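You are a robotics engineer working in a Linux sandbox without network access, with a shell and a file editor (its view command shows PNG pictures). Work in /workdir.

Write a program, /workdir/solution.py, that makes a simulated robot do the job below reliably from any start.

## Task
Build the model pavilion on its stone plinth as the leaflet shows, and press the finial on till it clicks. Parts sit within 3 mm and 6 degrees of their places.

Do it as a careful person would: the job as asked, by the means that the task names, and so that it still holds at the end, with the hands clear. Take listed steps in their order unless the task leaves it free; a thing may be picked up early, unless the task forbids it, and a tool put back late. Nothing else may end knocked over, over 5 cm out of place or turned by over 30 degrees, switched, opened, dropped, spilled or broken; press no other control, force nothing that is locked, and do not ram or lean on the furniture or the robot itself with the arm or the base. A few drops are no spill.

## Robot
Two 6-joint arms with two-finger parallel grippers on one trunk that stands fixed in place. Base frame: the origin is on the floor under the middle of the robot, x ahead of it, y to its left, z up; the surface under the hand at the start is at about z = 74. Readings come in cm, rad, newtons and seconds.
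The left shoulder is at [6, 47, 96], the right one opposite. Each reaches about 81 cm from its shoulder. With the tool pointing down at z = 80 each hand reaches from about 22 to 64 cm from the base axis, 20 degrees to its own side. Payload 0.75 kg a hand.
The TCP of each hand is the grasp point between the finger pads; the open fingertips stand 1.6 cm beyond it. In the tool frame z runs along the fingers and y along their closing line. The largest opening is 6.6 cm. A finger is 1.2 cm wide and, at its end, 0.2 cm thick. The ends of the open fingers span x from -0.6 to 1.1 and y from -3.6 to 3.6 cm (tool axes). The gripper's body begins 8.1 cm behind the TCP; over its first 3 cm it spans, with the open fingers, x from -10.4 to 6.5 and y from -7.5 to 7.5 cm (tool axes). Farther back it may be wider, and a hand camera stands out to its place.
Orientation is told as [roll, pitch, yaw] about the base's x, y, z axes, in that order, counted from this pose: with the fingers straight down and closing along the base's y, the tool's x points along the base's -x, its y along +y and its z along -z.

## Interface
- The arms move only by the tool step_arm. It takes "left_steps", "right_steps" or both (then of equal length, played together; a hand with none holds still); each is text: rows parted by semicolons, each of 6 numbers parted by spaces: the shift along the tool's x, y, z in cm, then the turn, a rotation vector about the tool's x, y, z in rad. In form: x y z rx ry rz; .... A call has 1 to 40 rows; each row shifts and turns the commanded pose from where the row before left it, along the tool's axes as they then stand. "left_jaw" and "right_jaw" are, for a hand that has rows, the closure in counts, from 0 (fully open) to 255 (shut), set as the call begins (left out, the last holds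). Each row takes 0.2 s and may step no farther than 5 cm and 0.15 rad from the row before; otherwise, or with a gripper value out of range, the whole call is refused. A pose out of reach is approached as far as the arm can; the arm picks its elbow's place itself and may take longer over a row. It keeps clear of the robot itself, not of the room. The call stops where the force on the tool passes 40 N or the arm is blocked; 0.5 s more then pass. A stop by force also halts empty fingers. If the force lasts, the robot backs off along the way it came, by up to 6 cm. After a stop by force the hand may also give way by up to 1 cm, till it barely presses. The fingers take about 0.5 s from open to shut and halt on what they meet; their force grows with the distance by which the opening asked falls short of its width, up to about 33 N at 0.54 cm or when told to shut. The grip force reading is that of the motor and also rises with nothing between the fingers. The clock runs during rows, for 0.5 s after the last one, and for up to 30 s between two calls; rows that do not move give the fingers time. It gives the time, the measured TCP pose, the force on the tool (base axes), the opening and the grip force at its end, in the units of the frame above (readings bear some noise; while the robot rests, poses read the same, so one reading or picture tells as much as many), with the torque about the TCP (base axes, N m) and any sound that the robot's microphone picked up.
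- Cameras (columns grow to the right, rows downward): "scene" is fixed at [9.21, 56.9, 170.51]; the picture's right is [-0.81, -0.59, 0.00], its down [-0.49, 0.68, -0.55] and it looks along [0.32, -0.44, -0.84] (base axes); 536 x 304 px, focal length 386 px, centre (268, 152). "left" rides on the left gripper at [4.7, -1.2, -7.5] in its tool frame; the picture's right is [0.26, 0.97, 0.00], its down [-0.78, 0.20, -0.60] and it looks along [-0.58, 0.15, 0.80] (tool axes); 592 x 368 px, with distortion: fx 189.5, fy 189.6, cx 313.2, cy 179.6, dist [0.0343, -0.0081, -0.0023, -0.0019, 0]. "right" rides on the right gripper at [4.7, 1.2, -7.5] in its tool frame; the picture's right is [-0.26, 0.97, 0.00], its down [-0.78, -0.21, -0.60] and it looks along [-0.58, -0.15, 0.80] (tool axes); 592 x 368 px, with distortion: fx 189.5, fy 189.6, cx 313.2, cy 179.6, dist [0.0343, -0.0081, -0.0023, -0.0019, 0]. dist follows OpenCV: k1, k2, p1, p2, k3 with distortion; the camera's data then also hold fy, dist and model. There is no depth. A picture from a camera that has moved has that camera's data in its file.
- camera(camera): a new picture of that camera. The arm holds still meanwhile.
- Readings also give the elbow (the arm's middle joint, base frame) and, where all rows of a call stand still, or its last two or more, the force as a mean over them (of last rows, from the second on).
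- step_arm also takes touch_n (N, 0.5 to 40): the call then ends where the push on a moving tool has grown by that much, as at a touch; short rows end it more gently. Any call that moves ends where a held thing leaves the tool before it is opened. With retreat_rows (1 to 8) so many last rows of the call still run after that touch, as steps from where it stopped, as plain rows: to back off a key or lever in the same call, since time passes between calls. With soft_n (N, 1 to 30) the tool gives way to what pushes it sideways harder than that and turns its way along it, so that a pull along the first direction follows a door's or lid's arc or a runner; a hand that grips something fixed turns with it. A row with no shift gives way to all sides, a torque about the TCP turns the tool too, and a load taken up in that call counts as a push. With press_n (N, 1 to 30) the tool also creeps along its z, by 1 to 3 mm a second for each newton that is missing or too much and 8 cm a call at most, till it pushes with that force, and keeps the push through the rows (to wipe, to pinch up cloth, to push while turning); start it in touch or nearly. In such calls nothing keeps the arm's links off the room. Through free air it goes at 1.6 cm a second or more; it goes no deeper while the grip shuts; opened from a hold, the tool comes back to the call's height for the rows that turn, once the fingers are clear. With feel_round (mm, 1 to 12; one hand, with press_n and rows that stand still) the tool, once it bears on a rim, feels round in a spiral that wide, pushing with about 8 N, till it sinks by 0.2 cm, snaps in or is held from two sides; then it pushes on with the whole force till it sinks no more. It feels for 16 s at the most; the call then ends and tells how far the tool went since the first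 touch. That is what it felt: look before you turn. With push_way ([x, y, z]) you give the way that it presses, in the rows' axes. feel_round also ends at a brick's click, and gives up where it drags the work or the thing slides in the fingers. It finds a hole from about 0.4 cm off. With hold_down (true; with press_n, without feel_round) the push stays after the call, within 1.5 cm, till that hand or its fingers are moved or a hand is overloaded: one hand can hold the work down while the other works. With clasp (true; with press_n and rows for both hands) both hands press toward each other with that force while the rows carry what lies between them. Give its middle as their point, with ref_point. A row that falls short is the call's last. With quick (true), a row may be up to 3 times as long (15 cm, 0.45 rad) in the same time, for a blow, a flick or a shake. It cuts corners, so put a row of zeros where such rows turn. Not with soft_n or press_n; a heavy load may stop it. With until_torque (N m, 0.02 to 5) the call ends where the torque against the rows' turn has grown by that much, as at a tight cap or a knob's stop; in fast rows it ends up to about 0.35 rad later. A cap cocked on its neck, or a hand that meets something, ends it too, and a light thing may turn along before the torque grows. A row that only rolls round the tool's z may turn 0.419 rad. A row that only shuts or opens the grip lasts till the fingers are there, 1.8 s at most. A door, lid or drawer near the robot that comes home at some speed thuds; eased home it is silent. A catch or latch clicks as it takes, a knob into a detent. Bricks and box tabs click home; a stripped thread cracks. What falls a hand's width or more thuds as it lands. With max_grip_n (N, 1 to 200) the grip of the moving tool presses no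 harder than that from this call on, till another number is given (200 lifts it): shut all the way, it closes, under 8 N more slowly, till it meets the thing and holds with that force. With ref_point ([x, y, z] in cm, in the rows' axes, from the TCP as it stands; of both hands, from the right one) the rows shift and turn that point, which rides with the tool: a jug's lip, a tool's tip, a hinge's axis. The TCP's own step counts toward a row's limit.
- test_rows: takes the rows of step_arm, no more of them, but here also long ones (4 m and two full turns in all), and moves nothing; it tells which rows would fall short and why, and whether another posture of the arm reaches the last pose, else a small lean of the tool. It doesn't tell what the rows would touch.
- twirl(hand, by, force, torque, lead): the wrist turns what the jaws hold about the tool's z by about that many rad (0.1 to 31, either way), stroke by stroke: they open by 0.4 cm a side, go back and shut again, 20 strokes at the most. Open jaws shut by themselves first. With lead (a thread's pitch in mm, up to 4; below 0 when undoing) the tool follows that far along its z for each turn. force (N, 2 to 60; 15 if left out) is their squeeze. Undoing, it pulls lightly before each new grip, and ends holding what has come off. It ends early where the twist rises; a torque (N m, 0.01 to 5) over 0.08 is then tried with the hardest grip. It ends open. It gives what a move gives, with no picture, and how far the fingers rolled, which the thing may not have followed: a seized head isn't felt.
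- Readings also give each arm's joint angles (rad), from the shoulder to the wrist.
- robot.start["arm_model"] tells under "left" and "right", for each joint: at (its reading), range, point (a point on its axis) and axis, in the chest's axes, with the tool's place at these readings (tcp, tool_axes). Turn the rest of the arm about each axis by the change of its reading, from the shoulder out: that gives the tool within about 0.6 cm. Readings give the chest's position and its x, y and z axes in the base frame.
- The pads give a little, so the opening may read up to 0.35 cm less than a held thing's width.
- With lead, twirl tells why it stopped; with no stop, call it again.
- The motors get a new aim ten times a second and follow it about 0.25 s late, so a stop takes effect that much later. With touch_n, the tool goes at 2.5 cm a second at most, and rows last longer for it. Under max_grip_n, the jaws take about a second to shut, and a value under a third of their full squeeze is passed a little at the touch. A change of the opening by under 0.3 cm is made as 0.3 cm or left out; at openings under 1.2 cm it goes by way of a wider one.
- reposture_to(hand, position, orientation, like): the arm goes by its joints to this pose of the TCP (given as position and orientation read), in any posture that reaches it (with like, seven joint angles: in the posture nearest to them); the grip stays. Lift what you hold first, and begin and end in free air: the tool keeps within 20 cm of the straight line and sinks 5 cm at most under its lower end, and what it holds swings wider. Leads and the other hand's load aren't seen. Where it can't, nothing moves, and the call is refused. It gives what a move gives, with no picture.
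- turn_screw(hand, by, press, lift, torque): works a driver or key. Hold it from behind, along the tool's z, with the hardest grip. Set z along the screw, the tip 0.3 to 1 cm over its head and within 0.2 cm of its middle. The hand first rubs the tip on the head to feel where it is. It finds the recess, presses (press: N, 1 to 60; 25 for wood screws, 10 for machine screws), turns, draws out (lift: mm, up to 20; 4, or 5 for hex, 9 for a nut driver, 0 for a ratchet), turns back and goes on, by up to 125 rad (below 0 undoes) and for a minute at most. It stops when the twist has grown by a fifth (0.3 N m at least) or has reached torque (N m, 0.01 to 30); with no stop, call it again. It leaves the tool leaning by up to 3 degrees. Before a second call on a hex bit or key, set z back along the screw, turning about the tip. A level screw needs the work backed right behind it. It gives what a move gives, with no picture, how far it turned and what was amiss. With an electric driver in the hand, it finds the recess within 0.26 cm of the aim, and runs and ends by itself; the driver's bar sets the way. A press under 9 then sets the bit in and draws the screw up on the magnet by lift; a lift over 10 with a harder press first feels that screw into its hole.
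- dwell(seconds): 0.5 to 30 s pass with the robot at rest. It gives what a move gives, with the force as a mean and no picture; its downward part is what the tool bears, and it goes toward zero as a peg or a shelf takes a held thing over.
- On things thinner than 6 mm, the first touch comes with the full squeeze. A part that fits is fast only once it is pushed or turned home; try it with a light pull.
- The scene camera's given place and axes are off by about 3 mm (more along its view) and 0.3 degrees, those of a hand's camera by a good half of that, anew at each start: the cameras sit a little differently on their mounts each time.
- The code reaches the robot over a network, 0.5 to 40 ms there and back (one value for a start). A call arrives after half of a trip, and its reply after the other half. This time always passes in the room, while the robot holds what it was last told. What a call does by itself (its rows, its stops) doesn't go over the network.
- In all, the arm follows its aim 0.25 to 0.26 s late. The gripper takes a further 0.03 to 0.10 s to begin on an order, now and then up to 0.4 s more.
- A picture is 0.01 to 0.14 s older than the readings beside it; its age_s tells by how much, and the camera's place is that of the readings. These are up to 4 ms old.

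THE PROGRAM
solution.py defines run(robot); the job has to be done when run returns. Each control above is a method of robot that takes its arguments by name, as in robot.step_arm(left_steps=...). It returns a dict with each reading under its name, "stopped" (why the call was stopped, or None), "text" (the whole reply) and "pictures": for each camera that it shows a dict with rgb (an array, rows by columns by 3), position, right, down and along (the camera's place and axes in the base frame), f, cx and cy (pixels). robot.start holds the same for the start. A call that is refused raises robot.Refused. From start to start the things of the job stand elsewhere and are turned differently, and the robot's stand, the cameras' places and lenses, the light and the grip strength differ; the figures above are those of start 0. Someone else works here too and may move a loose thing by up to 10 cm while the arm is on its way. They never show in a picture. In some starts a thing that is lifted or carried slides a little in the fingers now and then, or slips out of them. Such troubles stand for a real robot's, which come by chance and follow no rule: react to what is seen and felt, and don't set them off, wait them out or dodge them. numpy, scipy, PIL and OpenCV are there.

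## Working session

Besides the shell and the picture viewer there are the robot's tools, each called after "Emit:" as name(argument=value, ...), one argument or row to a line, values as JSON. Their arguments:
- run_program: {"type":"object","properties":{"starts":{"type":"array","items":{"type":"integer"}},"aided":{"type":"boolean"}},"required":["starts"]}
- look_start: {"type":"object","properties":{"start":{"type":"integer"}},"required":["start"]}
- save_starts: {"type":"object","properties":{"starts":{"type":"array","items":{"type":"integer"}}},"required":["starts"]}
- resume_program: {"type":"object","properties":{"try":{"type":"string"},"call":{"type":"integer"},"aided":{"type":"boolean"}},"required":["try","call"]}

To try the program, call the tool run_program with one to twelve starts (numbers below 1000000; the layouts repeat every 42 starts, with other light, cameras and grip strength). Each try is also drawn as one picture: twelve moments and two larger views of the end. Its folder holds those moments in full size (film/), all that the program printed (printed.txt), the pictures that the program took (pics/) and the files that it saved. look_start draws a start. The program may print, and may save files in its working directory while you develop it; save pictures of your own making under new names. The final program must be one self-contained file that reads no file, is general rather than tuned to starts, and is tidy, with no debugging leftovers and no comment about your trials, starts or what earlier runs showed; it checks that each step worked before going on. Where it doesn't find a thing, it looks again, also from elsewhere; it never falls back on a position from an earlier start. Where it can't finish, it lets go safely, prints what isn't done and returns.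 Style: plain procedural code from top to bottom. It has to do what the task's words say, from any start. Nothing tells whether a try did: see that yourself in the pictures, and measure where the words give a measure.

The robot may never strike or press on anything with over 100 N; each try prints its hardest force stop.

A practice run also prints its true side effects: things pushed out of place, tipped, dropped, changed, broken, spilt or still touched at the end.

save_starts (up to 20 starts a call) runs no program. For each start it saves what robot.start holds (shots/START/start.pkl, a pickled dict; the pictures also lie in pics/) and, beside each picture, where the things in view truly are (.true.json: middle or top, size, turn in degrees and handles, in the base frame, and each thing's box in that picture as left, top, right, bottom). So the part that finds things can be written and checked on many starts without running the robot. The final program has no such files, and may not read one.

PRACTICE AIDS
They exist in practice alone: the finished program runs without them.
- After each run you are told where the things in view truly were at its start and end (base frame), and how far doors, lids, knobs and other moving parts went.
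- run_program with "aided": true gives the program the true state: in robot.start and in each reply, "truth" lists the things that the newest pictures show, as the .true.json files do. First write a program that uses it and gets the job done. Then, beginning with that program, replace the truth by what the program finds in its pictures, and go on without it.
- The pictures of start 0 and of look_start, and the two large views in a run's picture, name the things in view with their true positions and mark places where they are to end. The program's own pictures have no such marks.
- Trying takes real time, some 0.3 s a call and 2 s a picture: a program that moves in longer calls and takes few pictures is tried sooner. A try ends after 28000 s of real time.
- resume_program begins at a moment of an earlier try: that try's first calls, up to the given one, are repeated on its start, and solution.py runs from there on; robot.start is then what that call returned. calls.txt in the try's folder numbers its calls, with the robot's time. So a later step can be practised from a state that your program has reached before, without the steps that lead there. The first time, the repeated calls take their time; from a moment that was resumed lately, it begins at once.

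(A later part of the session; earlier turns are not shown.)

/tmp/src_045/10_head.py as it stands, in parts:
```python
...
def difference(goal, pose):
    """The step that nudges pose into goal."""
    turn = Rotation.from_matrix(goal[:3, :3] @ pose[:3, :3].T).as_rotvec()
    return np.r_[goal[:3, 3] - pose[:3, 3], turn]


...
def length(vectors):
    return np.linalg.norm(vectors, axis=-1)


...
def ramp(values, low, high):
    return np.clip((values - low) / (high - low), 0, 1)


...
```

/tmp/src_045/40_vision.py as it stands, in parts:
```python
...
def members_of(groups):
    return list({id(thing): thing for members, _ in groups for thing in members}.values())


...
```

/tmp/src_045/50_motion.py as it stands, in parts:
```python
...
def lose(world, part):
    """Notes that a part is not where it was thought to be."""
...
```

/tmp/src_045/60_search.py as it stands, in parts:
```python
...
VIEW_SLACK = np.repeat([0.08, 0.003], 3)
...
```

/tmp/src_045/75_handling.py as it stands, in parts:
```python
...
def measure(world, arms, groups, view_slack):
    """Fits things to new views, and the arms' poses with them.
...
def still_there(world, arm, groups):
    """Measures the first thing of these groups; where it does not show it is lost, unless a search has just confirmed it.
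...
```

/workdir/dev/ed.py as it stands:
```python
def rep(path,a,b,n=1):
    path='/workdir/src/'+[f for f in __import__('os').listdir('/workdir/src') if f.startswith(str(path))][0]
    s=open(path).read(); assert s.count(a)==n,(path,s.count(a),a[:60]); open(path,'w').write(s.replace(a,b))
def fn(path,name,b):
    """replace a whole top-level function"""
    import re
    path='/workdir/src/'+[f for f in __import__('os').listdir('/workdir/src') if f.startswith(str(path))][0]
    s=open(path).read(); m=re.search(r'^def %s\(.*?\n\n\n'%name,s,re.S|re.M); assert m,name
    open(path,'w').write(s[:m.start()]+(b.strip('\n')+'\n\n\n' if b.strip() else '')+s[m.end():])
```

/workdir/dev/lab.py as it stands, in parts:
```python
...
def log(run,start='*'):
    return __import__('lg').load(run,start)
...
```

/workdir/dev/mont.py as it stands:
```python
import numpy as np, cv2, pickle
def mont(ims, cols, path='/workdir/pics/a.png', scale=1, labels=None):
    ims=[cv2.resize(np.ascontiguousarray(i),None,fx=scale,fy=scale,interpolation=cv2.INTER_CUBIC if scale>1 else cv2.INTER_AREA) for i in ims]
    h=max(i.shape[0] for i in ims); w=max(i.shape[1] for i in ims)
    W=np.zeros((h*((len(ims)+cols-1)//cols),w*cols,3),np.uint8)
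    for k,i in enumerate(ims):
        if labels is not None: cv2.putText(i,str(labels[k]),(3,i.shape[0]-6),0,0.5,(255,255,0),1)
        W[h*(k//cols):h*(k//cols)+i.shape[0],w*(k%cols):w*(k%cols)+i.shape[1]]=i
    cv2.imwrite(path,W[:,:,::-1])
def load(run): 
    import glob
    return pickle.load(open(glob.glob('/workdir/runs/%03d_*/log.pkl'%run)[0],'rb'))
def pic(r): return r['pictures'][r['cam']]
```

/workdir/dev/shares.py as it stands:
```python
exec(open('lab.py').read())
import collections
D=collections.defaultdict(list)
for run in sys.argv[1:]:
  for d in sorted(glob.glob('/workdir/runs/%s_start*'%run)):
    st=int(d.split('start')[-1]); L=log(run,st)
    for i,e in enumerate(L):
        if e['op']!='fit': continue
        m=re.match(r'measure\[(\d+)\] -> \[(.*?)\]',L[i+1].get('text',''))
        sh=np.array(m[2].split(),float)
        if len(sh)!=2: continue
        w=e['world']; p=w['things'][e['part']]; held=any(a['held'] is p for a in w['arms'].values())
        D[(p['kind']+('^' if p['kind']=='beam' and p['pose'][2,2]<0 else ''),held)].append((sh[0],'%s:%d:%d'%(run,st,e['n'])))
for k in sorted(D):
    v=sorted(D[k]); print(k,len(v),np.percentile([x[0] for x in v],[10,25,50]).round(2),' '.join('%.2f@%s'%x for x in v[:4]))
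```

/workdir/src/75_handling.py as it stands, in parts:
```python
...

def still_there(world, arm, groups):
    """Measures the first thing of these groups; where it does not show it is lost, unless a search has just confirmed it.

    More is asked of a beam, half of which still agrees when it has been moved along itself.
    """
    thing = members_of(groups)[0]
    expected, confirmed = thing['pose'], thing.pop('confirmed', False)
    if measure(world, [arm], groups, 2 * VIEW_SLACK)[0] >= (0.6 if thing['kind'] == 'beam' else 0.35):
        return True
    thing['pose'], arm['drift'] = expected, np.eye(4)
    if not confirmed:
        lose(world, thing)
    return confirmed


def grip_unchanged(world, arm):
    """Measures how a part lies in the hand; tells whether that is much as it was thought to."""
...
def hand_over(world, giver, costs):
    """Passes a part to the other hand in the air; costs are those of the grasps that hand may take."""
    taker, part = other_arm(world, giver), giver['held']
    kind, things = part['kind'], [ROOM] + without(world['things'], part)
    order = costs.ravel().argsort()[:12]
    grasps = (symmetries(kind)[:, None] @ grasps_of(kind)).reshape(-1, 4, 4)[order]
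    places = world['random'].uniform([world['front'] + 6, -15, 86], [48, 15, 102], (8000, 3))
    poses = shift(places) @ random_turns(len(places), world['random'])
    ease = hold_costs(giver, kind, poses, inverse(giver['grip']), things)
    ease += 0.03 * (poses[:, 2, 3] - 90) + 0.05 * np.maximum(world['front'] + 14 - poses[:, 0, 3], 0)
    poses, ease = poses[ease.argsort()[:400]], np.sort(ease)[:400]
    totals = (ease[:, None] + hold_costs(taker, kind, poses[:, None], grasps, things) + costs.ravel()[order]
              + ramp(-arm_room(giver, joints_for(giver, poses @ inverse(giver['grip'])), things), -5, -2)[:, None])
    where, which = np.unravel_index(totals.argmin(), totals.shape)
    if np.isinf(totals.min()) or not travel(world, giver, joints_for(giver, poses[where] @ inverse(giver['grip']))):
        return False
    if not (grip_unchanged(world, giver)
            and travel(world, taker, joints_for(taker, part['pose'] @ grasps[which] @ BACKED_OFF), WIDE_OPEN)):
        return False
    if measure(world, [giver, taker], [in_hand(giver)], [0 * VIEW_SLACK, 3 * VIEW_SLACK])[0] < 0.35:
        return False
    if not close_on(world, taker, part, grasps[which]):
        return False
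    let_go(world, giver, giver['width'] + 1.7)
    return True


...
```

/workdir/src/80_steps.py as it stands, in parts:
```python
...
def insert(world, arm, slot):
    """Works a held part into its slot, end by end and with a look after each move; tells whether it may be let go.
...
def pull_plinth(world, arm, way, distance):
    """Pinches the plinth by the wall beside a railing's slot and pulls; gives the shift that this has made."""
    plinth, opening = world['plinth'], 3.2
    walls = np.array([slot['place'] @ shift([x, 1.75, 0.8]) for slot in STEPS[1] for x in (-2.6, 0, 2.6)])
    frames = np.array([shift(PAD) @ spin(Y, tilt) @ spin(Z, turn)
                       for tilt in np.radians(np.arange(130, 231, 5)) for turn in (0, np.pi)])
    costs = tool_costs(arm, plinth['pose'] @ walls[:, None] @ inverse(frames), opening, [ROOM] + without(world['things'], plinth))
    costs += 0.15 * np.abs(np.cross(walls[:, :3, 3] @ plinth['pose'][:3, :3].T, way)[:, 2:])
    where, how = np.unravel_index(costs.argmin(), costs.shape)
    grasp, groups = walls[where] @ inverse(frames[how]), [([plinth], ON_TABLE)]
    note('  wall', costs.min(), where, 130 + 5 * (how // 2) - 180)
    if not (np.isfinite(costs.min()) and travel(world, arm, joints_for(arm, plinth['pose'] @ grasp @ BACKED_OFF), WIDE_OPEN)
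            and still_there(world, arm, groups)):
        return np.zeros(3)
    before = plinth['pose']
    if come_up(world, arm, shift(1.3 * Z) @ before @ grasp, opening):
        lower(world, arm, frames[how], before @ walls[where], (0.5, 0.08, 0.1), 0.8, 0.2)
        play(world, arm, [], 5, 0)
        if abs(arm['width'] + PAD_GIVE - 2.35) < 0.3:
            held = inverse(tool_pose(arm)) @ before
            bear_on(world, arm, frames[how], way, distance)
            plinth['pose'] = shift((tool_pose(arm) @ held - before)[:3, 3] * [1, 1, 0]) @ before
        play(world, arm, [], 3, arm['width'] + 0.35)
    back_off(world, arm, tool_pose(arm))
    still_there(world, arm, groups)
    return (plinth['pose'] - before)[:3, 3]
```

```bash
cd /workdir/dev && cat > bs.py <<'E'
exec(open('lab.py').read())
import collections
R=[]
for run in sys.argv[2:]:
  for d in sorted(glob.glob('/workdir/runs/%s_start*'%run)):
    st=int(d.split('start')[-1]); L=log(run,st); cur=None
    for i,e in enumerate(L):
        if e['op']=='camera': pre=e['world']
        if e['op']!='fit': continue
        m=re.match(r'measure\[(\d+)\] -> \[(.*?)\]',L[i+1].get('text',''))
        sh=np.array(m[2].split(),float)
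        w=e['world']; p=w['things'][e['part']]; held=any(a['held'] is p for a in w['arms'].values())
        if p['kind']!=sys.argv[1]: continue
        if not held and len(sh)==2:
            q=pre['things'][e['part']]
            d=difference(p['pose'],q['pose'])
            cur=[sh[0],length(d[:3]),length(d[3:]),'%s:%d:%d'%(run,st,e['n']),[]]; R.append(cur)
        elif held and cur: cur[4].append(('%.2f' if len(sh)==2 else '(%.2f)')%sh[0])
for r in sorted(R):
    if r[0]<0.78 or r[1]>0.4: print('%.2f d%.2f r%.3f'%tuple(r[:3]),r[3],' '.join(r[4][:9]))
E
python3 bs.py beam 034 035 036 037 041 042 045
```

```text
0.00 d0.00 r0.000 035:35:800 
0.00 d0.00 r0.000 035:38:694 
0.00 d0.00 r0.000 036:53:721 
0.00 d0.00 r0.000 037:56:780 
0.00 d0.00 r0.000 041:94:911 
0.00 d0.00 r0.000 042:86:810 
0.00 d0.00 r0.000 045:153:543 
0.04 d0.14 r0.009 035:18:773 
0.05 d0.13 r0.022 041:100:1449 0.20 (0.09) 0.09 (0.12) 0.09 (0.12) 0.12 (0.09) 0.18
0.12 d0.26 r0.068 041:100:1351 
0.17 d0.16 r0.032 041:110:919 
0.28 d1.32 r0.006 034:25:571 
0.38 d0.08 r0.012 036:43:596 0.75 (0.74) 0.61 (0.79) (0.74)
0.43 d0.15 r0.021 034:24:942 
0.46 d0.15 r0.003 037:60:853 0.38 (0.28) 0.40 (0.36) (0.34) (0.33) (0.40) (0.33) (0.31)
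0.48 d0.12 r0.009 041:94:633 
0.50 d0.05 r0.015 041:86:613 
0.50 d1.52 r0.289 037:60:850 
0.55 d0.04 r0.022 036:19:635 0.82 (0.85) 0.75 (0.82) (0.80)
0.56 d0.08 r0.005 034:24:979 
0.57 d0.02 r0.002 041:110:670 
0.57 d0.03 r0.005 035:10:760 0.76 (0.81) 0.82 (0.90) (0.82)
0.57 d0.04 r0.004 035:38:630 0.24 (0.39) 0.26 (0.51) (0.49)
0.57 d0.17 r0.007 042:86:947 
0.58 d0.02 r0.004 045:155:599 0.66 (0.72) (0.72) (0.71)
0.58 d0.03 r0.002 045:155:557 
0.58 d0.17 r0.010 042:86:923 
0.59 d0.08 r0.008 036:49:642 0.62 (0.50) 0.66 (0.86) (0.87) (0.83)
0.60 d0.02 r0.004 041:94:876 
0.60 d0.03 r0.008 041:86:651 0.33 (0.63) (0.59)
0.60 d0.05 r0.003 034:29:714 0.56 (0.72) (0.75)
0.60 d0.08 r0.020 041:93:778 0.59 (0.82) (0.82)
0.61 d1.03 r0.017 045:149:581 0.33 (0.25) 0.33 (0.33) 0.29 (0.28) 0.26 (0.33) 0.20
0.62 d0.03 r0.001 035:35:596 0.66 (0.81) (0.74)
0.62 d0.15 r0.005 037:60:622 0.56 (0.85) (0.78)
0.63 d0.10 r0.020 042:137:546 0.50 (0.78) (0.80) (0.84) (0.70)
0.64 d0.03 r0.005 042:86:624 0.31 (0.65) (0.68)
0.64 d0.05 r0.016 037:61:599 0.54 (0.71) 0.84 (0.87) (0.81)
0.64 d0.05 r0.008 042:86:976 
0.64 d0.07 r0.006 037:51:730 0.57 (0.75) (0.78)
0.64 d0.08 r0.003 041:110:693 
0.65 d0.03 r0.012 042:86:894 
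0.65 d0.05 r0.011 035:9:589 0.56 (0.77) (0.76)
0.66 d0.08 r0.017 036:54:659 0.46 (0.58) (0.59) (0.60) (0.59) (0.59)
0.66 d0.19 r0.006 037:51:1104 0.60 (0.79) (0.73) (0.73) (0.72) (0.72) (0.71) (0.81) (0.82)
0.68 d0.02 r0.011 042:86:865 
0.68 d0.08 r0.008 036:44:641 0.54 (0.78) (0.70)
0.68 d0.28 r0.019 045:143:642 0.77 (0.74) 0.79 (0.85) (0.79)
0.69 d0.15 r0.016 041:100:620 0.36 (0.64) 0.84 (0.88) (0.81)
0.69 d0.22 r0.017 041:104:521 0.27 (0.67) 0.75 (0.77) (0.65)
0.69 d0.33 r0.017 041:86:691 0.58 (0.77) 0.93 (0.87) (0.86)
0.70 d0.08 r0.003 036:49:792 0.85 (0.89) 0.60 (0.79) (0.76) (0.80) (0.79)
0.70 d0.14 r0.009 037:59:579 0.70 (0.68) 0.84 (0.77) (0.87)
0.70 d0.20 r0.012 037:59:637 0.68 (0.79) 0.62 (0.74) (0.66)
0.70 d0.25 r0.018 041:85:613 0.84 (0.76) 0.81 (0.83) (0.84) (0.84)
0.70 d0.27 r0.016 042:86:665 0.21 (0.56) 0.88 (0.84) (0.91)
0.70 d0.27 r0.017 045:143:585 0.74 (0.72) 0.78 (0.82) (0.78)
0.70 d0.69 r0.159 041:100:1548 0.58 (0.74) (0.66) (0.59) (0.65) (0.72) (0.66)
0.71 d0.07 r0.005 037:55:714 0.50 (0.76) (0.72)
0.71 d0.45 r0.020 036:44:683 0.91 (0.89) 0.92 (0.91) (0.90)
0.72 d0.06 r0.014 035:34:548 0.82 (0.79) 0.75 (0.83) (0.78)
0.72 d0.18 r0.008 042:133:648 
0.72 d0.20 r0.017 035:10:717 0.90 (0.83) (0.85)
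0.72 d0.29 r0.018 041:110:944 0.41 (0.75) 0.92 (0.80) (0.80) (0.89) (0.86) (0.91)
0.73 d0.02 r0.002 041:103:642 0.78 (0.81) 0.76 (0.81) (0.77)
0.73 d0.05 r0.004 042:86:834 
0.73 d0.12 r0.013 034:23:564 0.67 (0.82) 0.83 (0.85) (0.85)
0.74 d0.01 r0.001 036:43:557 0.47 (0.63) (0.63)
0.74 d0.05 r0.007 041:102:693 
0.74 d0.07 r0.007 041:110:817 0.08 (0.61) 0.85 (0.66) (0.63) (0.56) (0.59)
0.74 d0.08 r0.003 036:49:695 0.84 (0.79) 0.95 (0.73) (0.76) (0.82) (0.84)
0.74 d0.18 r0.009 045:149:524 0.83 (0.82) 0.87 (0.88) (0.90)
0.75 d0.07 r0.003 041:94:592 0.92 (0.86) (0.86)
0.75 d0.15 r0.012 041:102:723 0.45 (0.68) (0.71)
0.77 d0.03 r0.006 036:43:735 0.75 (0.77) 0.88 (0.78) (0.76) (0.74) (0.74) (0.75) (0.79)
0.77 d0.03 r0.010 037:55:890 0.98 (0.97) (0.96) (0.93) (0.89)
0.77 d0.03 r0.008 042:140:1010 0.49 (0.73) (0.69) (0.74) (0.72) (0.75)
0.77 d0.08 r0.003 041:97:711 0.45 (0.65) (0.66) (0.69) (0.68)
0.99 d0.51 r0.083 041:86:830 
```

```bash
cd /workdir/dev && sed 's/if len(sh)!=2: continue/if len(sh)!=3: continue/; s/v\[:4\]/[x for x in v if x[0]<0.48 and not x[1].startswith(("045:149","041:100","037:60"))][:14]/; s/\[10,25,50\]/[2,10,50]/' shares.py > shares3.py; python3 shares3.py 034 035 036 037 041 042 045 2>&1 | cut -c1-330
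```

```text
('beam', False) 159 [0.64 0.79 0.88] 
('beam', True) 465 [0.3  0.41 0.78] 0.39@035:38:646
('beam^', False) 527 [0.71 0.79 0.9 ] 
('beam^', True) 920 [0.39 0.59 0.83] 0.35@035:10:999 0.36@041:97:864 0.36@041:97:870 0.37@035:10:988 0.37@041:97:882 0.37@041:97:892 0.38@035:10:850 0.38@041:97:850 0.39@035:10:944 0.41@035:10:864 0.41@035:10:900 0.41@041:97:846 0.42@035:10:891 0.42@035:35:731
('column', False) 316 [0.78 0.82 0.89] 
('column', True) 1127 [0.6  0.69 0.8 ] 0.41@035:18:461 0.41@036:50:363
('finial', False) 74 [0.45 0.52 0.74] 0.44@045:153:1141 0.45@035:38:1188 0.45@036:48:1145 0.47@034:27:982
('finial', True) 273 [0.48 0.59 0.72] 0.22@034:25:1017 0.23@034:25:1029 0.32@034:25:1044 0.32@034:25:1058 0.46@036:48:1082
('lantern', False) 73 [0.6  0.66 0.79] 
('lantern', True) 177 [0.46 0.56 0.7 ] 0.43@034:25:929 0.44@045:158:911 0.46@035:10:1233 0.46@037:59:1019 0.46@045:154:944 0.47@035:35:1012 0.47@036:19:1046
('large roof', False) 73 [0.59 0.67 0.79] 
('large roof', True) 156 [0.55 0.63 0.74] 
('railing', False) 242 [0.56 0.69 0.87] 
('railing', True) 1226 [0.5  0.61 0.78] 0.30@042:140:230 0.30@042:140:260 0.39@036:49:209 0.39@041:97:221 0.43@034:24:258 0.43@042:134:246 0.43@042:140:256 0.45@042:140:273 0.46@037:52:230 0.46@045:148:395 0.47@035:39:274 0.47@041:110:341 0.47@041:115:203 0.47@045:140:176
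('small roof', False) 75 [0.55 0.62 0.73] 
('small roof', True) 211 [0.51 0.56 0.68] 0.36@042:138:1126 0.41@041:94:1382 0.46@036:44:1209
('table', False) 79 [0.41 0.55 0.81] 0.39@034:23:107 0.43@045:148:108 0.44@041:110:185 0.46@035:10:111 0.46@037:68:286
('table', True) 194 [0.47 0.55 0.73] 0.40@045:148:103 0.47@034:23:87 0.47@034:24:162 0.47@037:68:266
```

```bash
cd /workdir/dev && cat > /tmp/e.py <<'E'
from ed import *
fn(75,'still_there','''def still_there(world, arm, groups):
    """Measures the first thing of these groups; where it does not show it is lost, unless a search has just confirmed it.

    More is asked of a thing that seems to have moved, and of a beam, half of which agrees when it is off along itself.
    """
    thing = members_of(groups)[0]
    expected, confirmed = thing['pose'], thing.pop('confirmed', False)
    share = measure(world, [arm], groups, 2 * VIEW_SLACK)[0]
    moved = length((thing['pose'] - expected)[:3, 3])
    if share >= (0.6 if thing['kind'] == 'beam' else 0.35) + 0.2 * ramp(moved, 0.25, 0.75):
        return True
    thing['pose'], arm['drift'] = expected, np.eye(4)
    if not confirmed:
        lose(world, thing)
    return confirmed
''')
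rep(75,"[0 * VIEW_SLACK, 3 * VIEW_SLACK])[0] < 0.35:","[0 * VIEW_SLACK, 3 * VIEW_SLACK])[0] < 0.42:")
E
python3 -c "import sys; sys.path.insert(0,'.'); exec(open('/tmp/e.py').read())"; cat ax3.py ax4.py; python3 ax3.py 045 | tail -5; python3 ax4.py 045
```

```text
"""true offsets (mm, base axes) of the upper parts from the plinth's axis, by stage"""
import sys,glob,re,numpy as np,lg,collections,pickle,os
np.set_printoptions(precision=1,suppress=True,linewidth=200)
A=collections.defaultdict(dict)
for run in map(int,sys.argv[1:]):
  for d in sorted(glob.glob('/workdir/runs/%03d_start*'%run)):
    st=re.search(r'start(\d+)',d)[1]; f='/tmp/ax3_%d_%s.pkl'%(run,st)
    if not os.path.exists(f):
        L=lg.load(run,st); S=[]
        for e in L:
            if e['op']=='camera': S.append(e['reply'].get('truth') or [])
            if e['op']=='note':
                m=re.match(r'(insert|pick_up)\S+ (?:plan\(\S+ )?\w+ ([a-z ]+)@',e['text'])
                if m: S.append(m[1]+' '+m[2])
        pickle.dump(S,open(f,'wb'))
    S=pickle.load(open(f,'rb')); stage=None; P=Tb=None
    for s in S:
        if isinstance(s,str): stage=s; continue
        for t in s:
            if t['name']=='stone plinth': P=t
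            if t['name']=='model table': Tb=t
        if not P or not stage: continue
        y=np.radians(P['yaw']); c=np.array(P['centre'][:2])+1.1*np.array([-np.sin(y),np.cos(y)])
        if Tb: c=(c+Tb['centre'][:2])/2
        for t in s:
            o=10*(t['centre'][:2]-c); n=t['name']
            if n in('pavilion beam','pavilion column'):
                if abs(t['centre'][2]-(85.9 if 'beam' in n else 80.7))>.15: continue
                r=np.linalg.norm(o); o=2*(r-(55 if 'beam' in n else 77.8))*o/r; key=(run,st,round(np.arctan2(*(t['centre'][:2]-c))*2))
            else: key=(run,st)
            if np.linalg.norm(o)<8 and stage.startswith('insert') and t['centre'][2]>80: A[stage,n][key]=o
for k,v in A.items():
    v=np.array(list(v.values())); print('%-18s %-22s'%k,len(v),v.mean(0),v.std(0))
"""per run: true offsets (mm, base axes) by stage"""
import sys,glob,re,numpy as np,collections,pickle,os
np.set_printoptions(precision=1,suppress=True,linewidth=200)
for run in map(int,sys.argv[1:]):
  for d in sorted(glob.glob('/workdir/runs/%03d_start*'%run)):
    st=re.search(r'start(\d+)',d)[1]; f='/tmp/ax3_%d_%s.pkl'%(run,st)
    if not os.path.exists(f): continue
    A={}
    S=pickle.load(open(f,'rb')); stage=None; P=Tb=None
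    for s in S:
        if isinstance(s,str): stage=s; continue
        for t in s:
            if t['name']=='stone plinth': P=t
            if t['name']=='model table': Tb=t
        if not P or not stage: continue
        y=np.radians(P['yaw']); c=np.array(P['centre'][:2])+1.1*np.array([-np.sin(y),np.cos(y)])
        if Tb: c=(c+Tb['centre'][:2])/2
        for t in s:
            o=10*(t['centre'][:2]-c); n=t['name']
            if np.linalg.norm(o)<8 and stage.startswith('insert') and t['centre'][2]>80: A[stage[7:9],n]=o
    f=lambda o:'%+.1f,%+.1f'%tuple(o) if o is not None else '    -    '
    print(run,'%2s'%st,c.round(0),'%4d'%P['yaw'],*[n[:5]+' '+' '.join(f(A.get((s,n))) for s in ss) for n,ss in(('large pavilion roof',('la','sm','fi')),('pavilion lantern',('la','sm','fi')),('small pavilion roof',('sm','fi')))],'%.1f'%np.linalg.norm(A.get(('fi','small pavilion roof'),0)),sep=' | ')
insert finial      pavilion beam          44 [0.3 0.2] [0.6 0.8]
insert finial      large pavilion roof    11 [ 1.2 -0. ] [0.9 0.7]
insert finial      pavilion lantern       11 [1.4 0.2] [0.6 1. ]
insert finial      small pavilion roof    11 [1.2 0.3] [0.8 1. ]
insert finial      roof finial            5 [1.5 0.4] [0.9 1.3]
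45 | 140 | [38. -8.] |   55 | large +2.0,-0.2 +2.0,-0.2 +2.0,+0.8 | pavil +2.0,+0.8 +2.0,+0.8 +2.0,+0.8 | small +2.0,+0.8 +3.0,+0.8 | 3.1
45 | 141 | [ 34. -11.] |   13 | large +1.2,-0.4 +1.2,-0.4 +2.2,-0.4 | pavil +1.2,-0.4 +1.2,+0.6 +1.2,+0.6 | small +0.2,-0.4 +1.2,+0.6 | 1.4
45 | 143 | [49. -6.] | -164 | large -0.5,-0.2 -0.5,-0.2 -0.5,-0.2 | pavil +0.5,-0.2 -0.5,-0.2 +0.5,-0.2 | small -0.5,+0.8 +0.5,+0.8 | 0.9
45 | 148 | [43. -9.] |  147 | large +2.0,+1.1 +1.0,+1.1 +2.0,+1.1 | pavil +2.0,+1.1 +2.0,+1.1 +2.0,+2.1 | small +1.0,+1.1 +1.0,+2.1 | 2.3Traceback (most recent call last):
  File "/workdir/dev/ax4.py", line 22, in <module>
    print(run,'%2s'%st,c.round(0),'%4d'%P['yaw'],*[n[:5]+' '+' '.join(f(A.get((s,n))) for s in ss) for n,ss in(('large pavilion roof',('la','sm','fi')),('pavilion lantern',('la','sm','fi')),('small pavilion roof',('sm','fi')))],'%.1f'%np.linalg.norm(A.get(('fi','small pavilion roof'),0)),sep=' | ')
                                        ~^^^^^^^
TypeError: 'NoneType' object is not subscriptable
```

```bash
cd /workdir/dev && sed -i "s/^    f=lambda o:/    if not A: continue\n    f=lambda o:/" ax4.py && python3 ax3.py 034 035 036 037 041 042 045; python3 ax4.py 034 035 036 037 041 042 045
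```

```text
insert beam        pavilion column        315 [0. 0.] [0.6 0.6]
insert beam        pavilion beam          307 [0.3 0.1] [0.9 0.8]
insert large roof  pavilion column        291 [0.1 0.1] [0.6 0.6]
insert large roof  pavilion beam          292 [0.4 0. ] [0.8 0.8]
insert large roof  large pavilion roof    73 [ 0.8 -0.2] [0.7 0.8]
insert lantern     pavilion column        290 [0.1 0.1] [0.6 0.6]
insert lantern     pavilion beam          290 [0.4 0.1] [0.8 0.8]
insert lantern     large pavilion roof    72 [ 0.8 -0.2] [0.7 0.8]
insert lantern     pavilion lantern       72 [ 0.9 -0.1] [0.7 0.8]
insert small roof  pavilion column        292 [0.1 0.1] [0.6 0.6]
insert small roof  pavilion beam          289 [0.4 0.1] [0.8 0.8]
insert small roof  large pavilion roof    72 [ 0.8 -0.2] [0.7 0.8]
insert small roof  pavilion lantern       68 [ 0.9 -0. ] [0.7 0.8]
insert small roof  small pavilion roof    72 [ 0.8 -0. ] [0.8 0.8]
insert finial      pavilion column        292 [0.1 0.1] [0.6 0.6]
insert finial      pavilion beam          291 [0.4 0.2] [0.8 0.8]
insert finial      large pavilion roof    72 [ 0.9 -0.1] [0.7 0.8]
insert finial      pavilion lantern       72 [1.1 0.1] [0.6 0.9]
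insert finial      small pavilion roof    72 [1.1 0.2] [0.8 1.1]
insert finial      roof finial            29 [ 1.1 -0. ] [0.8 1.1]
insert column      pavilion column        76 [-0.   0.1] [0.6 0.6]
34 | 22 | [43. -9.] |  147 | large +1.0,-0.9 +1.0,-0.9 +1.0,-0.9 | pavil +1.0,-0.9 +1.0,-0.9 +1.0,+0.1 | small +1.0,-0.9 +2.0,-0.9 | 2.2
34 | 23 | [46. -7.] |   22 | large +0.1,-0.6 +0.1,-0.6 +0.1,-0.6 | pavil +0.1,+0.4 +0.1,-0.6 +0.1,-0.6 | small +0.1,-1.6 +0.1,-0.6 | 0.6
34 | 24 | [41. -7.] | -164 | large -0.0,-1.2 -0.0,-1.2 -0.0,-1.2 | pavil -0.0,-1.2 -0.0,-1.2 -0.0,-1.2 | small -0.0,-0.2 +1.0,-1.2 | 1.6
34 | 25 | [41. -3.] |  -94 | large +1.5,-1.1 +1.5,-1.1 +1.5,-0.1 | pavil +0.5,-1.1 +0.5,-0.1 +1.5,-0.1 | small +1.5,-0.1 +2.5,-0.1 | 2.5
34 | 27 | [33. -9.] |  118 | large +0.4,+1.6 +0.4,+1.6 +0.4,+1.6 | pavil -0.6,+1.6 +0.4,+1.6 +0.4,+1.6 | small +0.4,+1.6 +1.4,+1.6 | 2.1
34 | 28 | [44.  4.] |  -41 | large -0.6,-1.2 +0.4,-1.2 +0.4,-1.2 | pavil -0.6,-0.2 +0.4,-0.2 +0.4,-0.2 | small +0.4,-1.2 +0.4,-0.2 | 0.4
34 | 29 | [48. -2.] |  -85 | large +0.0,+0.0 +0.0,+0.0 +0.0,+0.0 | pavil +1.0,+1.0 +0.0,+1.0 +1.0,+1.0 | small +0.0,+0.0 +0.0,+1.0 | 1.0
34 | 30 | [38. -5.] | -100 | large +1.1,-0.0 +1.1,-0.0 +1.1,-0.0 | pavil +2.1,-0.0 +1.1,-0.0 +1.1,-0.0 | small +1.1,+1.0 +1.1,+1.0 | 1.4
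35 | 10 | [ 53. -10.] |  -88 | large +2.0,-1.7 +2.0,-1.7 +2.0,-1.7 | pavil +2.0,-1.7 +2.0,-1.7 +2.0,-1.7 | small +2.0,-1.7 +2.0,-2.7 | 3.4
35 | 15 | [ 34. -11.] |   13 | large +1.7,+0.1 +1.7,+0.1 +1.7,+0.1 | pavil +1.7,+0.1 +2.7,-0.9 +2.7,+0.1 | small +1.7,-0.9 +2.7,+1.1 | 3.0
35 | 18 | [51.  8.] |   94 | large +1.5,+0.4 +1.5,+0.4 +1.5,+0.4 | pavil +1.5,-0.6 +1.5,-0.6 +1.5,+0.4 | small +0.5,-0.6 +0.5,-0.6 | 0.8
35 | 31 | [51. -0.] |  122 | large +0.2,-1.1 +0.2,-0.1 +0.2,-0.6 | pavil +0.2,-0.1     -     +1.2,+0.4 | small +0.2,+0.9 +1.2,+0.4 | 1.2
35 | 32 | [37. -8.] |   82 | large +0.9,-1.3 +0.9,-1.3 +0.9,-1.3 | pavil +1.9,-0.3 +1.9,-0.3 +1.9,-0.3 | small +1.9,-0.3 +1.9,-0.3 | 2.0
35 | 33 | [41. -4.] |  -64 | large +1.1,-0.9 +1.1,-0.9 +1.1,-0.9 | pavil +1.1,-0.9 +0.1,-0.9 +1.1,+0.1 | small +0.1,+0.1 +1.1,+0.1 | 1.1
35 | 34 | [46. -7.] |   90 | large +0.0,-1.0 +1.0,-1.0 +1.0,-1.0 | pavil +1.0,-1.0 +1.0,+0.0 +1.0,+0.0 | small +1.0,+0.0 +2.0,+0.0 | 2.0
35 | 35 | [50. -7.] |  -79 | large +0.1,+1.0 +0.1,+1.0 +0.1,+1.0 | pavil +1.1,+1.0 +1.1,+2.0 +1.1,+2.0 | small +1.1,+2.0 +1.1,+2.0 | 2.2
35 | 36 | [ 33. -17.] |   -3 | large +0.2,+0.0 +0.2,+0.0 +0.2,+0.0 | pavil +0.2,+0.0 +0.2,+1.0 +1.2,+1.0 | small +1.2,+0.0 +1.2,+1.0 | 1.6
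35 | 38 | [48. -2.] |   92 | large +0.5,-0.8 +0.5,-0.8 +1.5,-0.8 | pavil +0.5,-0.8 +1.5,-0.8 +1.5,+0.2 | small +0.5,+0.2 +1.5,+0.2 | 1.5
35 | 39 | [43. -5.] |  -88 | large +1.0,-0.2 +1.0,-0.2 +1.0,-0.2 | pavil +2.0,-0.2 +2.0,-0.2 +2.0,-0.2 | small +2.0,+0.8 +2.0,+0.8 | 2.2
35 |  9 | [50.  1.] |  -90 | large +1.0,+1.0 +1.0,+1.0 +2.0,+1.0 | pavil +2.0,+1.0 +2.0,+1.0 +2.0,+1.0 | small +2.0,+1.0 +2.0,+2.0 | 2.8
36 | 19 | [ 55. -14.] |   -4 | large +1.1,+0.0 +1.1,+0.0 +1.1,+0.0 | pavil +1.1,+0.0 +1.1,+0.0 +1.1,+0.0 | small +0.1,-1.0 +2.1,-1.0 | 2.3
36 | 42 | [36.  1.] |   97 | large -0.5,+0.2 -0.5,+0.2 +0.5,+0.2 | pavil +0.5,+0.2 +0.5,+0.2 +0.5,+0.2 | small +0.5,+0.2 +0.5,+1.2 | 1.3
36 | 43 | [46. -2.] |  -79 | large +1.1,-0.0 +1.1,-0.0 +1.1,-0.0 | pavil +1.1,-0.0 +1.1,-0.0 +1.1,-0.0 | small +1.1,-1.0 +1.1,-0.0 | 1.1
36 | 44 | [47. -0.] |  -89 | large +0.0,-0.6 +0.0,-0.6 +0.0,-0.6 | pavil +1.0,-0.6     -     +1.0,-0.6 | small +1.0,-0.6 +1.0,+0.4 | 1.1
36 | 45 | [47.  4.] | -155 | large +1.7,+0.5 +1.7,+0.5 +1.7,+0.5 | pavil +1.7,+0.5 +0.7,+0.5 +1.7,+0.5 | small +0.7,+0.5 +0.7,+0.5 | 0.8
36 | 46 | [50.  3.] |  -72 | large +0.8,+0.8 +0.8,+0.8 +0.8,+0.8 | pavil +0.8,+0.8 -0.2,+0.8 +0.8,+0.8 | small -0.2,-0.2 +0.8,+0.8 | 1.1
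36 | 47 | [40.  7.] |   70 | large +0.7,-0.9 +0.7,-0.9 +0.7,+0.1 | pavil +0.7,-0.9 +0.7,+0.1 +0.7,+0.1 | small +1.7,+0.1 +1.7,+0.1 | 1.7
36 | 48 | [35.  5.] | -132 | large +1.9,-0.3 +1.9,-0.3 +1.9,-0.3 | pavil +0.9,-0.3 +1.9,-0.3 +1.9,+0.7 | small +1.9,+0.7 +1.9,+0.7 | 2.0
36 | 49 | [46. -9.] |  -83 | large +1.0,+0.8 +1.0,+0.8 +1.0,+0.8 | pavil +1.0,+0.8 +1.0,+0.8 +1.0,+1.8 | small +0.0,+0.8 +0.0,+1.8 | 1.8
36 | 50 | [33. -4.] | -176 | large +0.6,-0.0 +0.6,-0.0 +0.6,-0.0 | pavil +0.6,-0.0 +0.6,+1.0 +0.6,+1.0 | small -0.4,-0.0 +0.6,+1.0 | 1.2
36 | 53 | [ 52. -13.] |  -21 | large +1.0,-0.1 +1.0,-0.1 +1.0,-0.1 | pavil +1.0,-0.1     -     +1.0,+0.9 | small +1.0,-1.1 +1.0,+0.9 | 1.3
36 | 54 | [49.  4.] |  -92 | large -0.5,-0.8 -0.5,-0.8 -0.5,-0.8 | pavil +0.5,-0.8     -     -0.5,-0.8 | small -0.5,+0.2 -0.5,-0.8 | 0.9
37 | 51 | [50.  1.] |  -91 | large +1.0,-0.4 +1.0,-0.4 +1.0,-0.4 | pavil +2.0,-0.4 +1.0,-0.4 +2.0,+0.6 | small +2.0,-0.4 +2.0,+0.6 | 2.1
37 | 52 | [ 53. -10.] |  -88 | large +0.0,+0.3 +0.0,+0.3 +0.0,+1.3 | pavil +0.0,+1.3 +0.0,+0.3 +1.0,+1.3 | small +0.0,+0.3 +1.0,+1.3 | 1.6
37 | 55 | [51.  1.] |  -79 | large +0.1,-1.0 +0.1,-1.0 +0.1,-1.0 | pavil +0.1,-1.0 +0.1,-0.0 +0.1,-0.0 | small +0.1,-0.0 +1.1,-0.0 | 1.1
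37 | 56 | [38. -8.] |   55 | large +1.0,-2.2 +1.0,-2.2 +1.0,-1.2 | pavil +1.0,-1.2 +1.0,-1.2 +1.0,-1.2 | small +1.0,-1.2 +1.0,-0.2 | 1.0
37 | 58 | [49. -6.] |    5 | large +1.0,+0.0     -         -     | pavil     -         -         -     | small     -         -     | 0.0
37 | 59 | [49. -6.] | -163 | large +1.9,-0.2 +1.9,-0.2 +0.9,-1.2 | pavil +1.9,-0.2 +1.9,-0.2 +0.9,-1.2 | small +2.9,-1.2 +0.9,-2.2 | 2.4
37 | 61 | [ 50. -15.] |   -5 | large +1.0,+0.0 +1.0,+0.0 +1.0,+0.0 | pavil +1.0,+0.0 +1.0,+0.0 +2.0,+0.0 | small +1.0,+1.0 +2.0,+1.0 | 2.3
37 | 63 | [ 48. -12.] | -155 | large +0.2,-0.0 +0.2,-0.0 +0.2,-0.0 | pavil +0.2,-0.0 +1.2,-0.0 +1.2,-0.0 | small +1.2,+1.0 +1.2,+1.0 | 1.5
37 | 79 | [31. -4.] | -103 | large +1.1,-0.8 +1.1,-0.8 +1.1,-0.8 | pavil +1.1,-0.8 +1.1,-1.8 +1.1,-0.8 | small +0.1,-1.8 +1.1,-0.8 | 1.4
41 | 102 | [51.  8.] |   94 | large +1.5,-0.1 +1.5,-0.1 +0.5,-1.1 | pavil +1.5,-1.1 +0.5,-0.1 +0.5,-1.1 | small +0.5,-0.1 +0.5,-2.1 | 2.2
41 | 103 | [ 55. -14.] |   -4 | large +0.1,+0.5 +0.1,+0.5 +0.1,+0.5 | pavil +0.1,+0.5 +1.1,+0.5 +1.1,+0.5 | small +1.1,+0.5 +1.1,+0.5 | 1.2
41 | 104 | [47. -7.] |   87 | large +1.0,-0.8 +1.0,-0.8 +1.0,-0.8 | pavil +1.0,-0.8 +1.0,-0.8 +1.0,+0.2 | small -0.0,+0.2 +1.0,+0.2 | 1.0
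41 | 105 | [ 48. -12.] | -155 | large +1.2,-0.5 +2.2,-0.5 +2.2,-0.5 | pavil +1.2,+0.5 +2.2,+0.5 +2.2,-0.5 | small +2.2,+0.5 +2.2,-0.5 | 2.2
41 | 110 | [52. -2.] |   -2 | large +0.8,+0.0 +0.8,+0.0 +0.8,+0.0 | pavil +0.8,+0.0 +0.8,+0.0 +1.8,-1.0 | small +1.8,+0.0 +1.8,-1.0 | 2.1
41 | 115 | [52. -0.] |  122 | large -0.3,+0.4 -0.3,+0.4 -0.3,+0.4 | pavil +0.7,+0.4 -0.3,+0.4 -0.3,+0.4 | small -1.3,+0.4 -1.3,+1.4 | 1.9
41 | 85 | [46. -2.] |  -79 | large +1.1,+0.5 +1.1,+0.5 +1.1,+0.5 | pavil +1.1,+0.5 +1.1,+0.5 +1.1,+1.5 | small +2.1,+0.5 +2.1,+1.5 | 2.6
41 | 86 | [47. -1.] |  -89 | large +0.0,+0.9 +0.0,-0.1 +1.0,+0.9 | pavil +1.0,+0.9 +0.0,-0.1 +1.0,+0.9 | small +0.0,-0.1 +1.0,+0.9 | 1.3
41 | 93 | [50.  1.] |  -91 | large +1.0,+1.1 +1.0,+1.1 +1.0,+1.1 | pavil +1.0,+1.1 +1.0,+1.1 +1.0,+1.1 | small +1.0,+1.1 +1.0,+0.1 | 1.0
41 | 94 | [ 53. -10.] |  -88 | large +0.5,-0.7 +0.5,-0.7 +0.5,-0.7 | pavil +0.5,-0.7 +1.5,-0.7 +1.5,-0.7 | small +1.5,-0.7 +1.5,-0.7 | 1.7
41 | 97 | [51.  1.] |  -80 | large +1.1,-1.0 +1.1,-1.0 +1.1,-1.0 | pavil +1.1,-1.0 +1.1,-1.0 +0.1,-2.0 | small +1.1,-1.0 +0.1,-2.0 | 2.0
42 | 100 | [49. -6.] |    5 | large +1.0,+2.0 +1.0,+2.0 +1.0,+2.0 | pavil -0.0,+2.0 -0.0,+1.0 +1.0,+2.0 | small -0.0,+1.0 +1.0,+2.0 | 2.2
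42 | 126 | [37.  1.] |   97 | large -0.0,-0.3 -0.0,-0.3 -0.0,-0.3 | pavil -0.0,+0.7 -0.0,+0.7 -0.0,-0.3 | small +1.0,-0.3 -0.0,-0.3 | 0.3
42 | 129 | [47.  4.] | -155 | large +0.2,-2.0 +0.2,-2.0 +0.2,-1.0 | pavil +0.2,-1.0 +0.2,-1.0 +0.2,-1.0 | small +0.2,-1.0 +0.2,-1.0 | 1.0
42 | 130 | [50.  3.] |  -72 | large +0.8,-0.2 +0.8,-0.2 +0.8,-0.2 | pavil +0.8,-0.2 +0.8,+0.8 +0.8,+0.8 | small +0.8,+0.8 +1.8,+0.8 | 1.9
42 | 131 | [40.  7.] |   70 | large +0.7,+0.1 +0.7,+0.1 +0.7,+0.1 | pavil +0.7,+0.1 +0.7,+0.1 +0.7,+0.1 | small +0.7,+1.1 +0.7,+1.1 | 1.3
42 | 132 | [35.  5.] | -132 | large +1.9,+0.2 +1.9,+0.2 +1.9,+0.2 | pavil +0.9,+0.2 +0.9,+0.2 +0.9,+0.2 | small +0.9,+0.2 +0.9,+1.2 | 1.5
42 | 133 | [ 43. -10.] |  -82 | large +0.6,+1.7 +0.6,+1.7 +0.6,+1.7 | pavil +0.6,+0.7 +0.6,+1.7 +0.6,+1.7 | small +0.6,+1.7 +1.6,+1.7 | 2.3
42 | 134 | [33. -4.] | -176 | large +0.1,-0.0 +0.1,-0.0 +0.1,-0.0 | pavil +1.1,-0.0 +0.1,-1.0 +1.1,-1.0 | small +0.1,-1.0 +1.1,-1.0 | 1.5
42 | 137 | [ 52. -13.] |  -21 | large +1.0,-0.1 +1.0,-0.1 +1.0,-0.1 | pavil +1.0,-0.1 +1.0,-0.1 +1.0,-0.1 | small +0.0,-1.1 +1.0,-0.1 | 1.0
42 | 138 | [49.  4.] |  -92 | large +0.5,-0.8 +0.5,-0.8 +0.5,-0.8 | pavil +0.5,-0.8 +0.5,-0.8 +0.5,-0.8 | small +0.5,-0.8 +0.5,+0.2 | 0.5
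45 | 140 | [38. -8.] |   55 | large +2.0,-0.2 +2.0,-0.2 +2.0,+0.8 | pavil +2.0,+0.8 +2.0,+0.8 +2.0,+0.8 | small +2.0,+0.8 +3.0,+0.8 | 3.1
45 | 141 | [ 34. -11.] |   13 | large +1.2,-0.4 +1.2,-0.4 +2.2,-0.4 | pavil +1.2,-0.4 +1.2,+0.6 +1.2,+0.6 | small +0.2,-0.4 +1.2,+0.6 | 1.4
45 | 143 | [49. -6.] | -164 | large -0.5,-0.2 -0.5,-0.2 -0.5,-0.2 | pavil +0.5,-0.2 -0.5,-0.2 +0.5,-0.2 | small -0.5,+0.8 +0.5,+0.8 | 0.9
45 | 148 | [43. -9.] |  147 | large +2.0,+1.1 +1.0,+1.1 +2.0,+1.1 | pavil +2.0,+1.1 +2.0,+1.1 +2.0,+2.1 | small +1.0,+1.1 +1.0,+2.1 | 2.3
45 | 150 | [38. -7.] | -167 | large +0.8,-1.6 +1.8,-0.6 +1.8,-0.6 | pavil +1.8,-1.6 +1.8,-1.6 +1.8,-1.6 | small +1.8,-0.6 +1.8,-0.6 | 1.9
45 | 151 | [41. -3.] |  -94 | large +0.0,-0.6 +0.0,-0.6 +0.0,-0.6 | pavil +1.0,-0.6 +1.0,-0.6 +1.0,+0.4 | small +1.0,+0.4 +1.0,+0.4 | 1.1
45 | 153 | [33. -9.] |  118 | large +0.9,+0.1 +0.9,-0.9 +0.9,-0.9 | pavil +1.9,+0.1 +0.9,-0.9 +1.9,-0.9 | small +0.9,-0.9 +1.9,-1.9 | 2.7
45 | 154 | [44.  4.] |  -41 | large +1.9,-0.2 +1.9,-0.2 +1.9,-0.2 | pavil +1.9,+0.8 +1.9,-0.2 +1.9,-0.2 | small +0.9,-0.2 +0.9,-0.2 | 0.9
45 | 155 | [48. -2.] |  -85 | large +1.5,+1.0 +0.5,+1.0 +1.5,+1.0 | pavil +1.5,+1.0 +0.5,+1.0 +1.5,+1.0 | small +0.5,+0.0 +1.5,+1.0 | 1.8
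45 | 156 | [38. -5.] | -100 | large +1.1,-1.5 +1.1,-0.5 +1.1,-0.5 | pavil +1.1,-0.5 +0.1,-0.5 +1.1,-0.5 | small +0.1,-0.5 +1.1,-0.5 | 1.2
45 | 158 | [37. -8.] |   82 | large +0.4,-0.8 +0.4,-0.8 +0.4,+0.2 | pavil -0.6,-0.8 -0.6,+0.2 +0.4,+0.2 | small -0.6,+0.2 -0.6,+1.2 | 1.4
```

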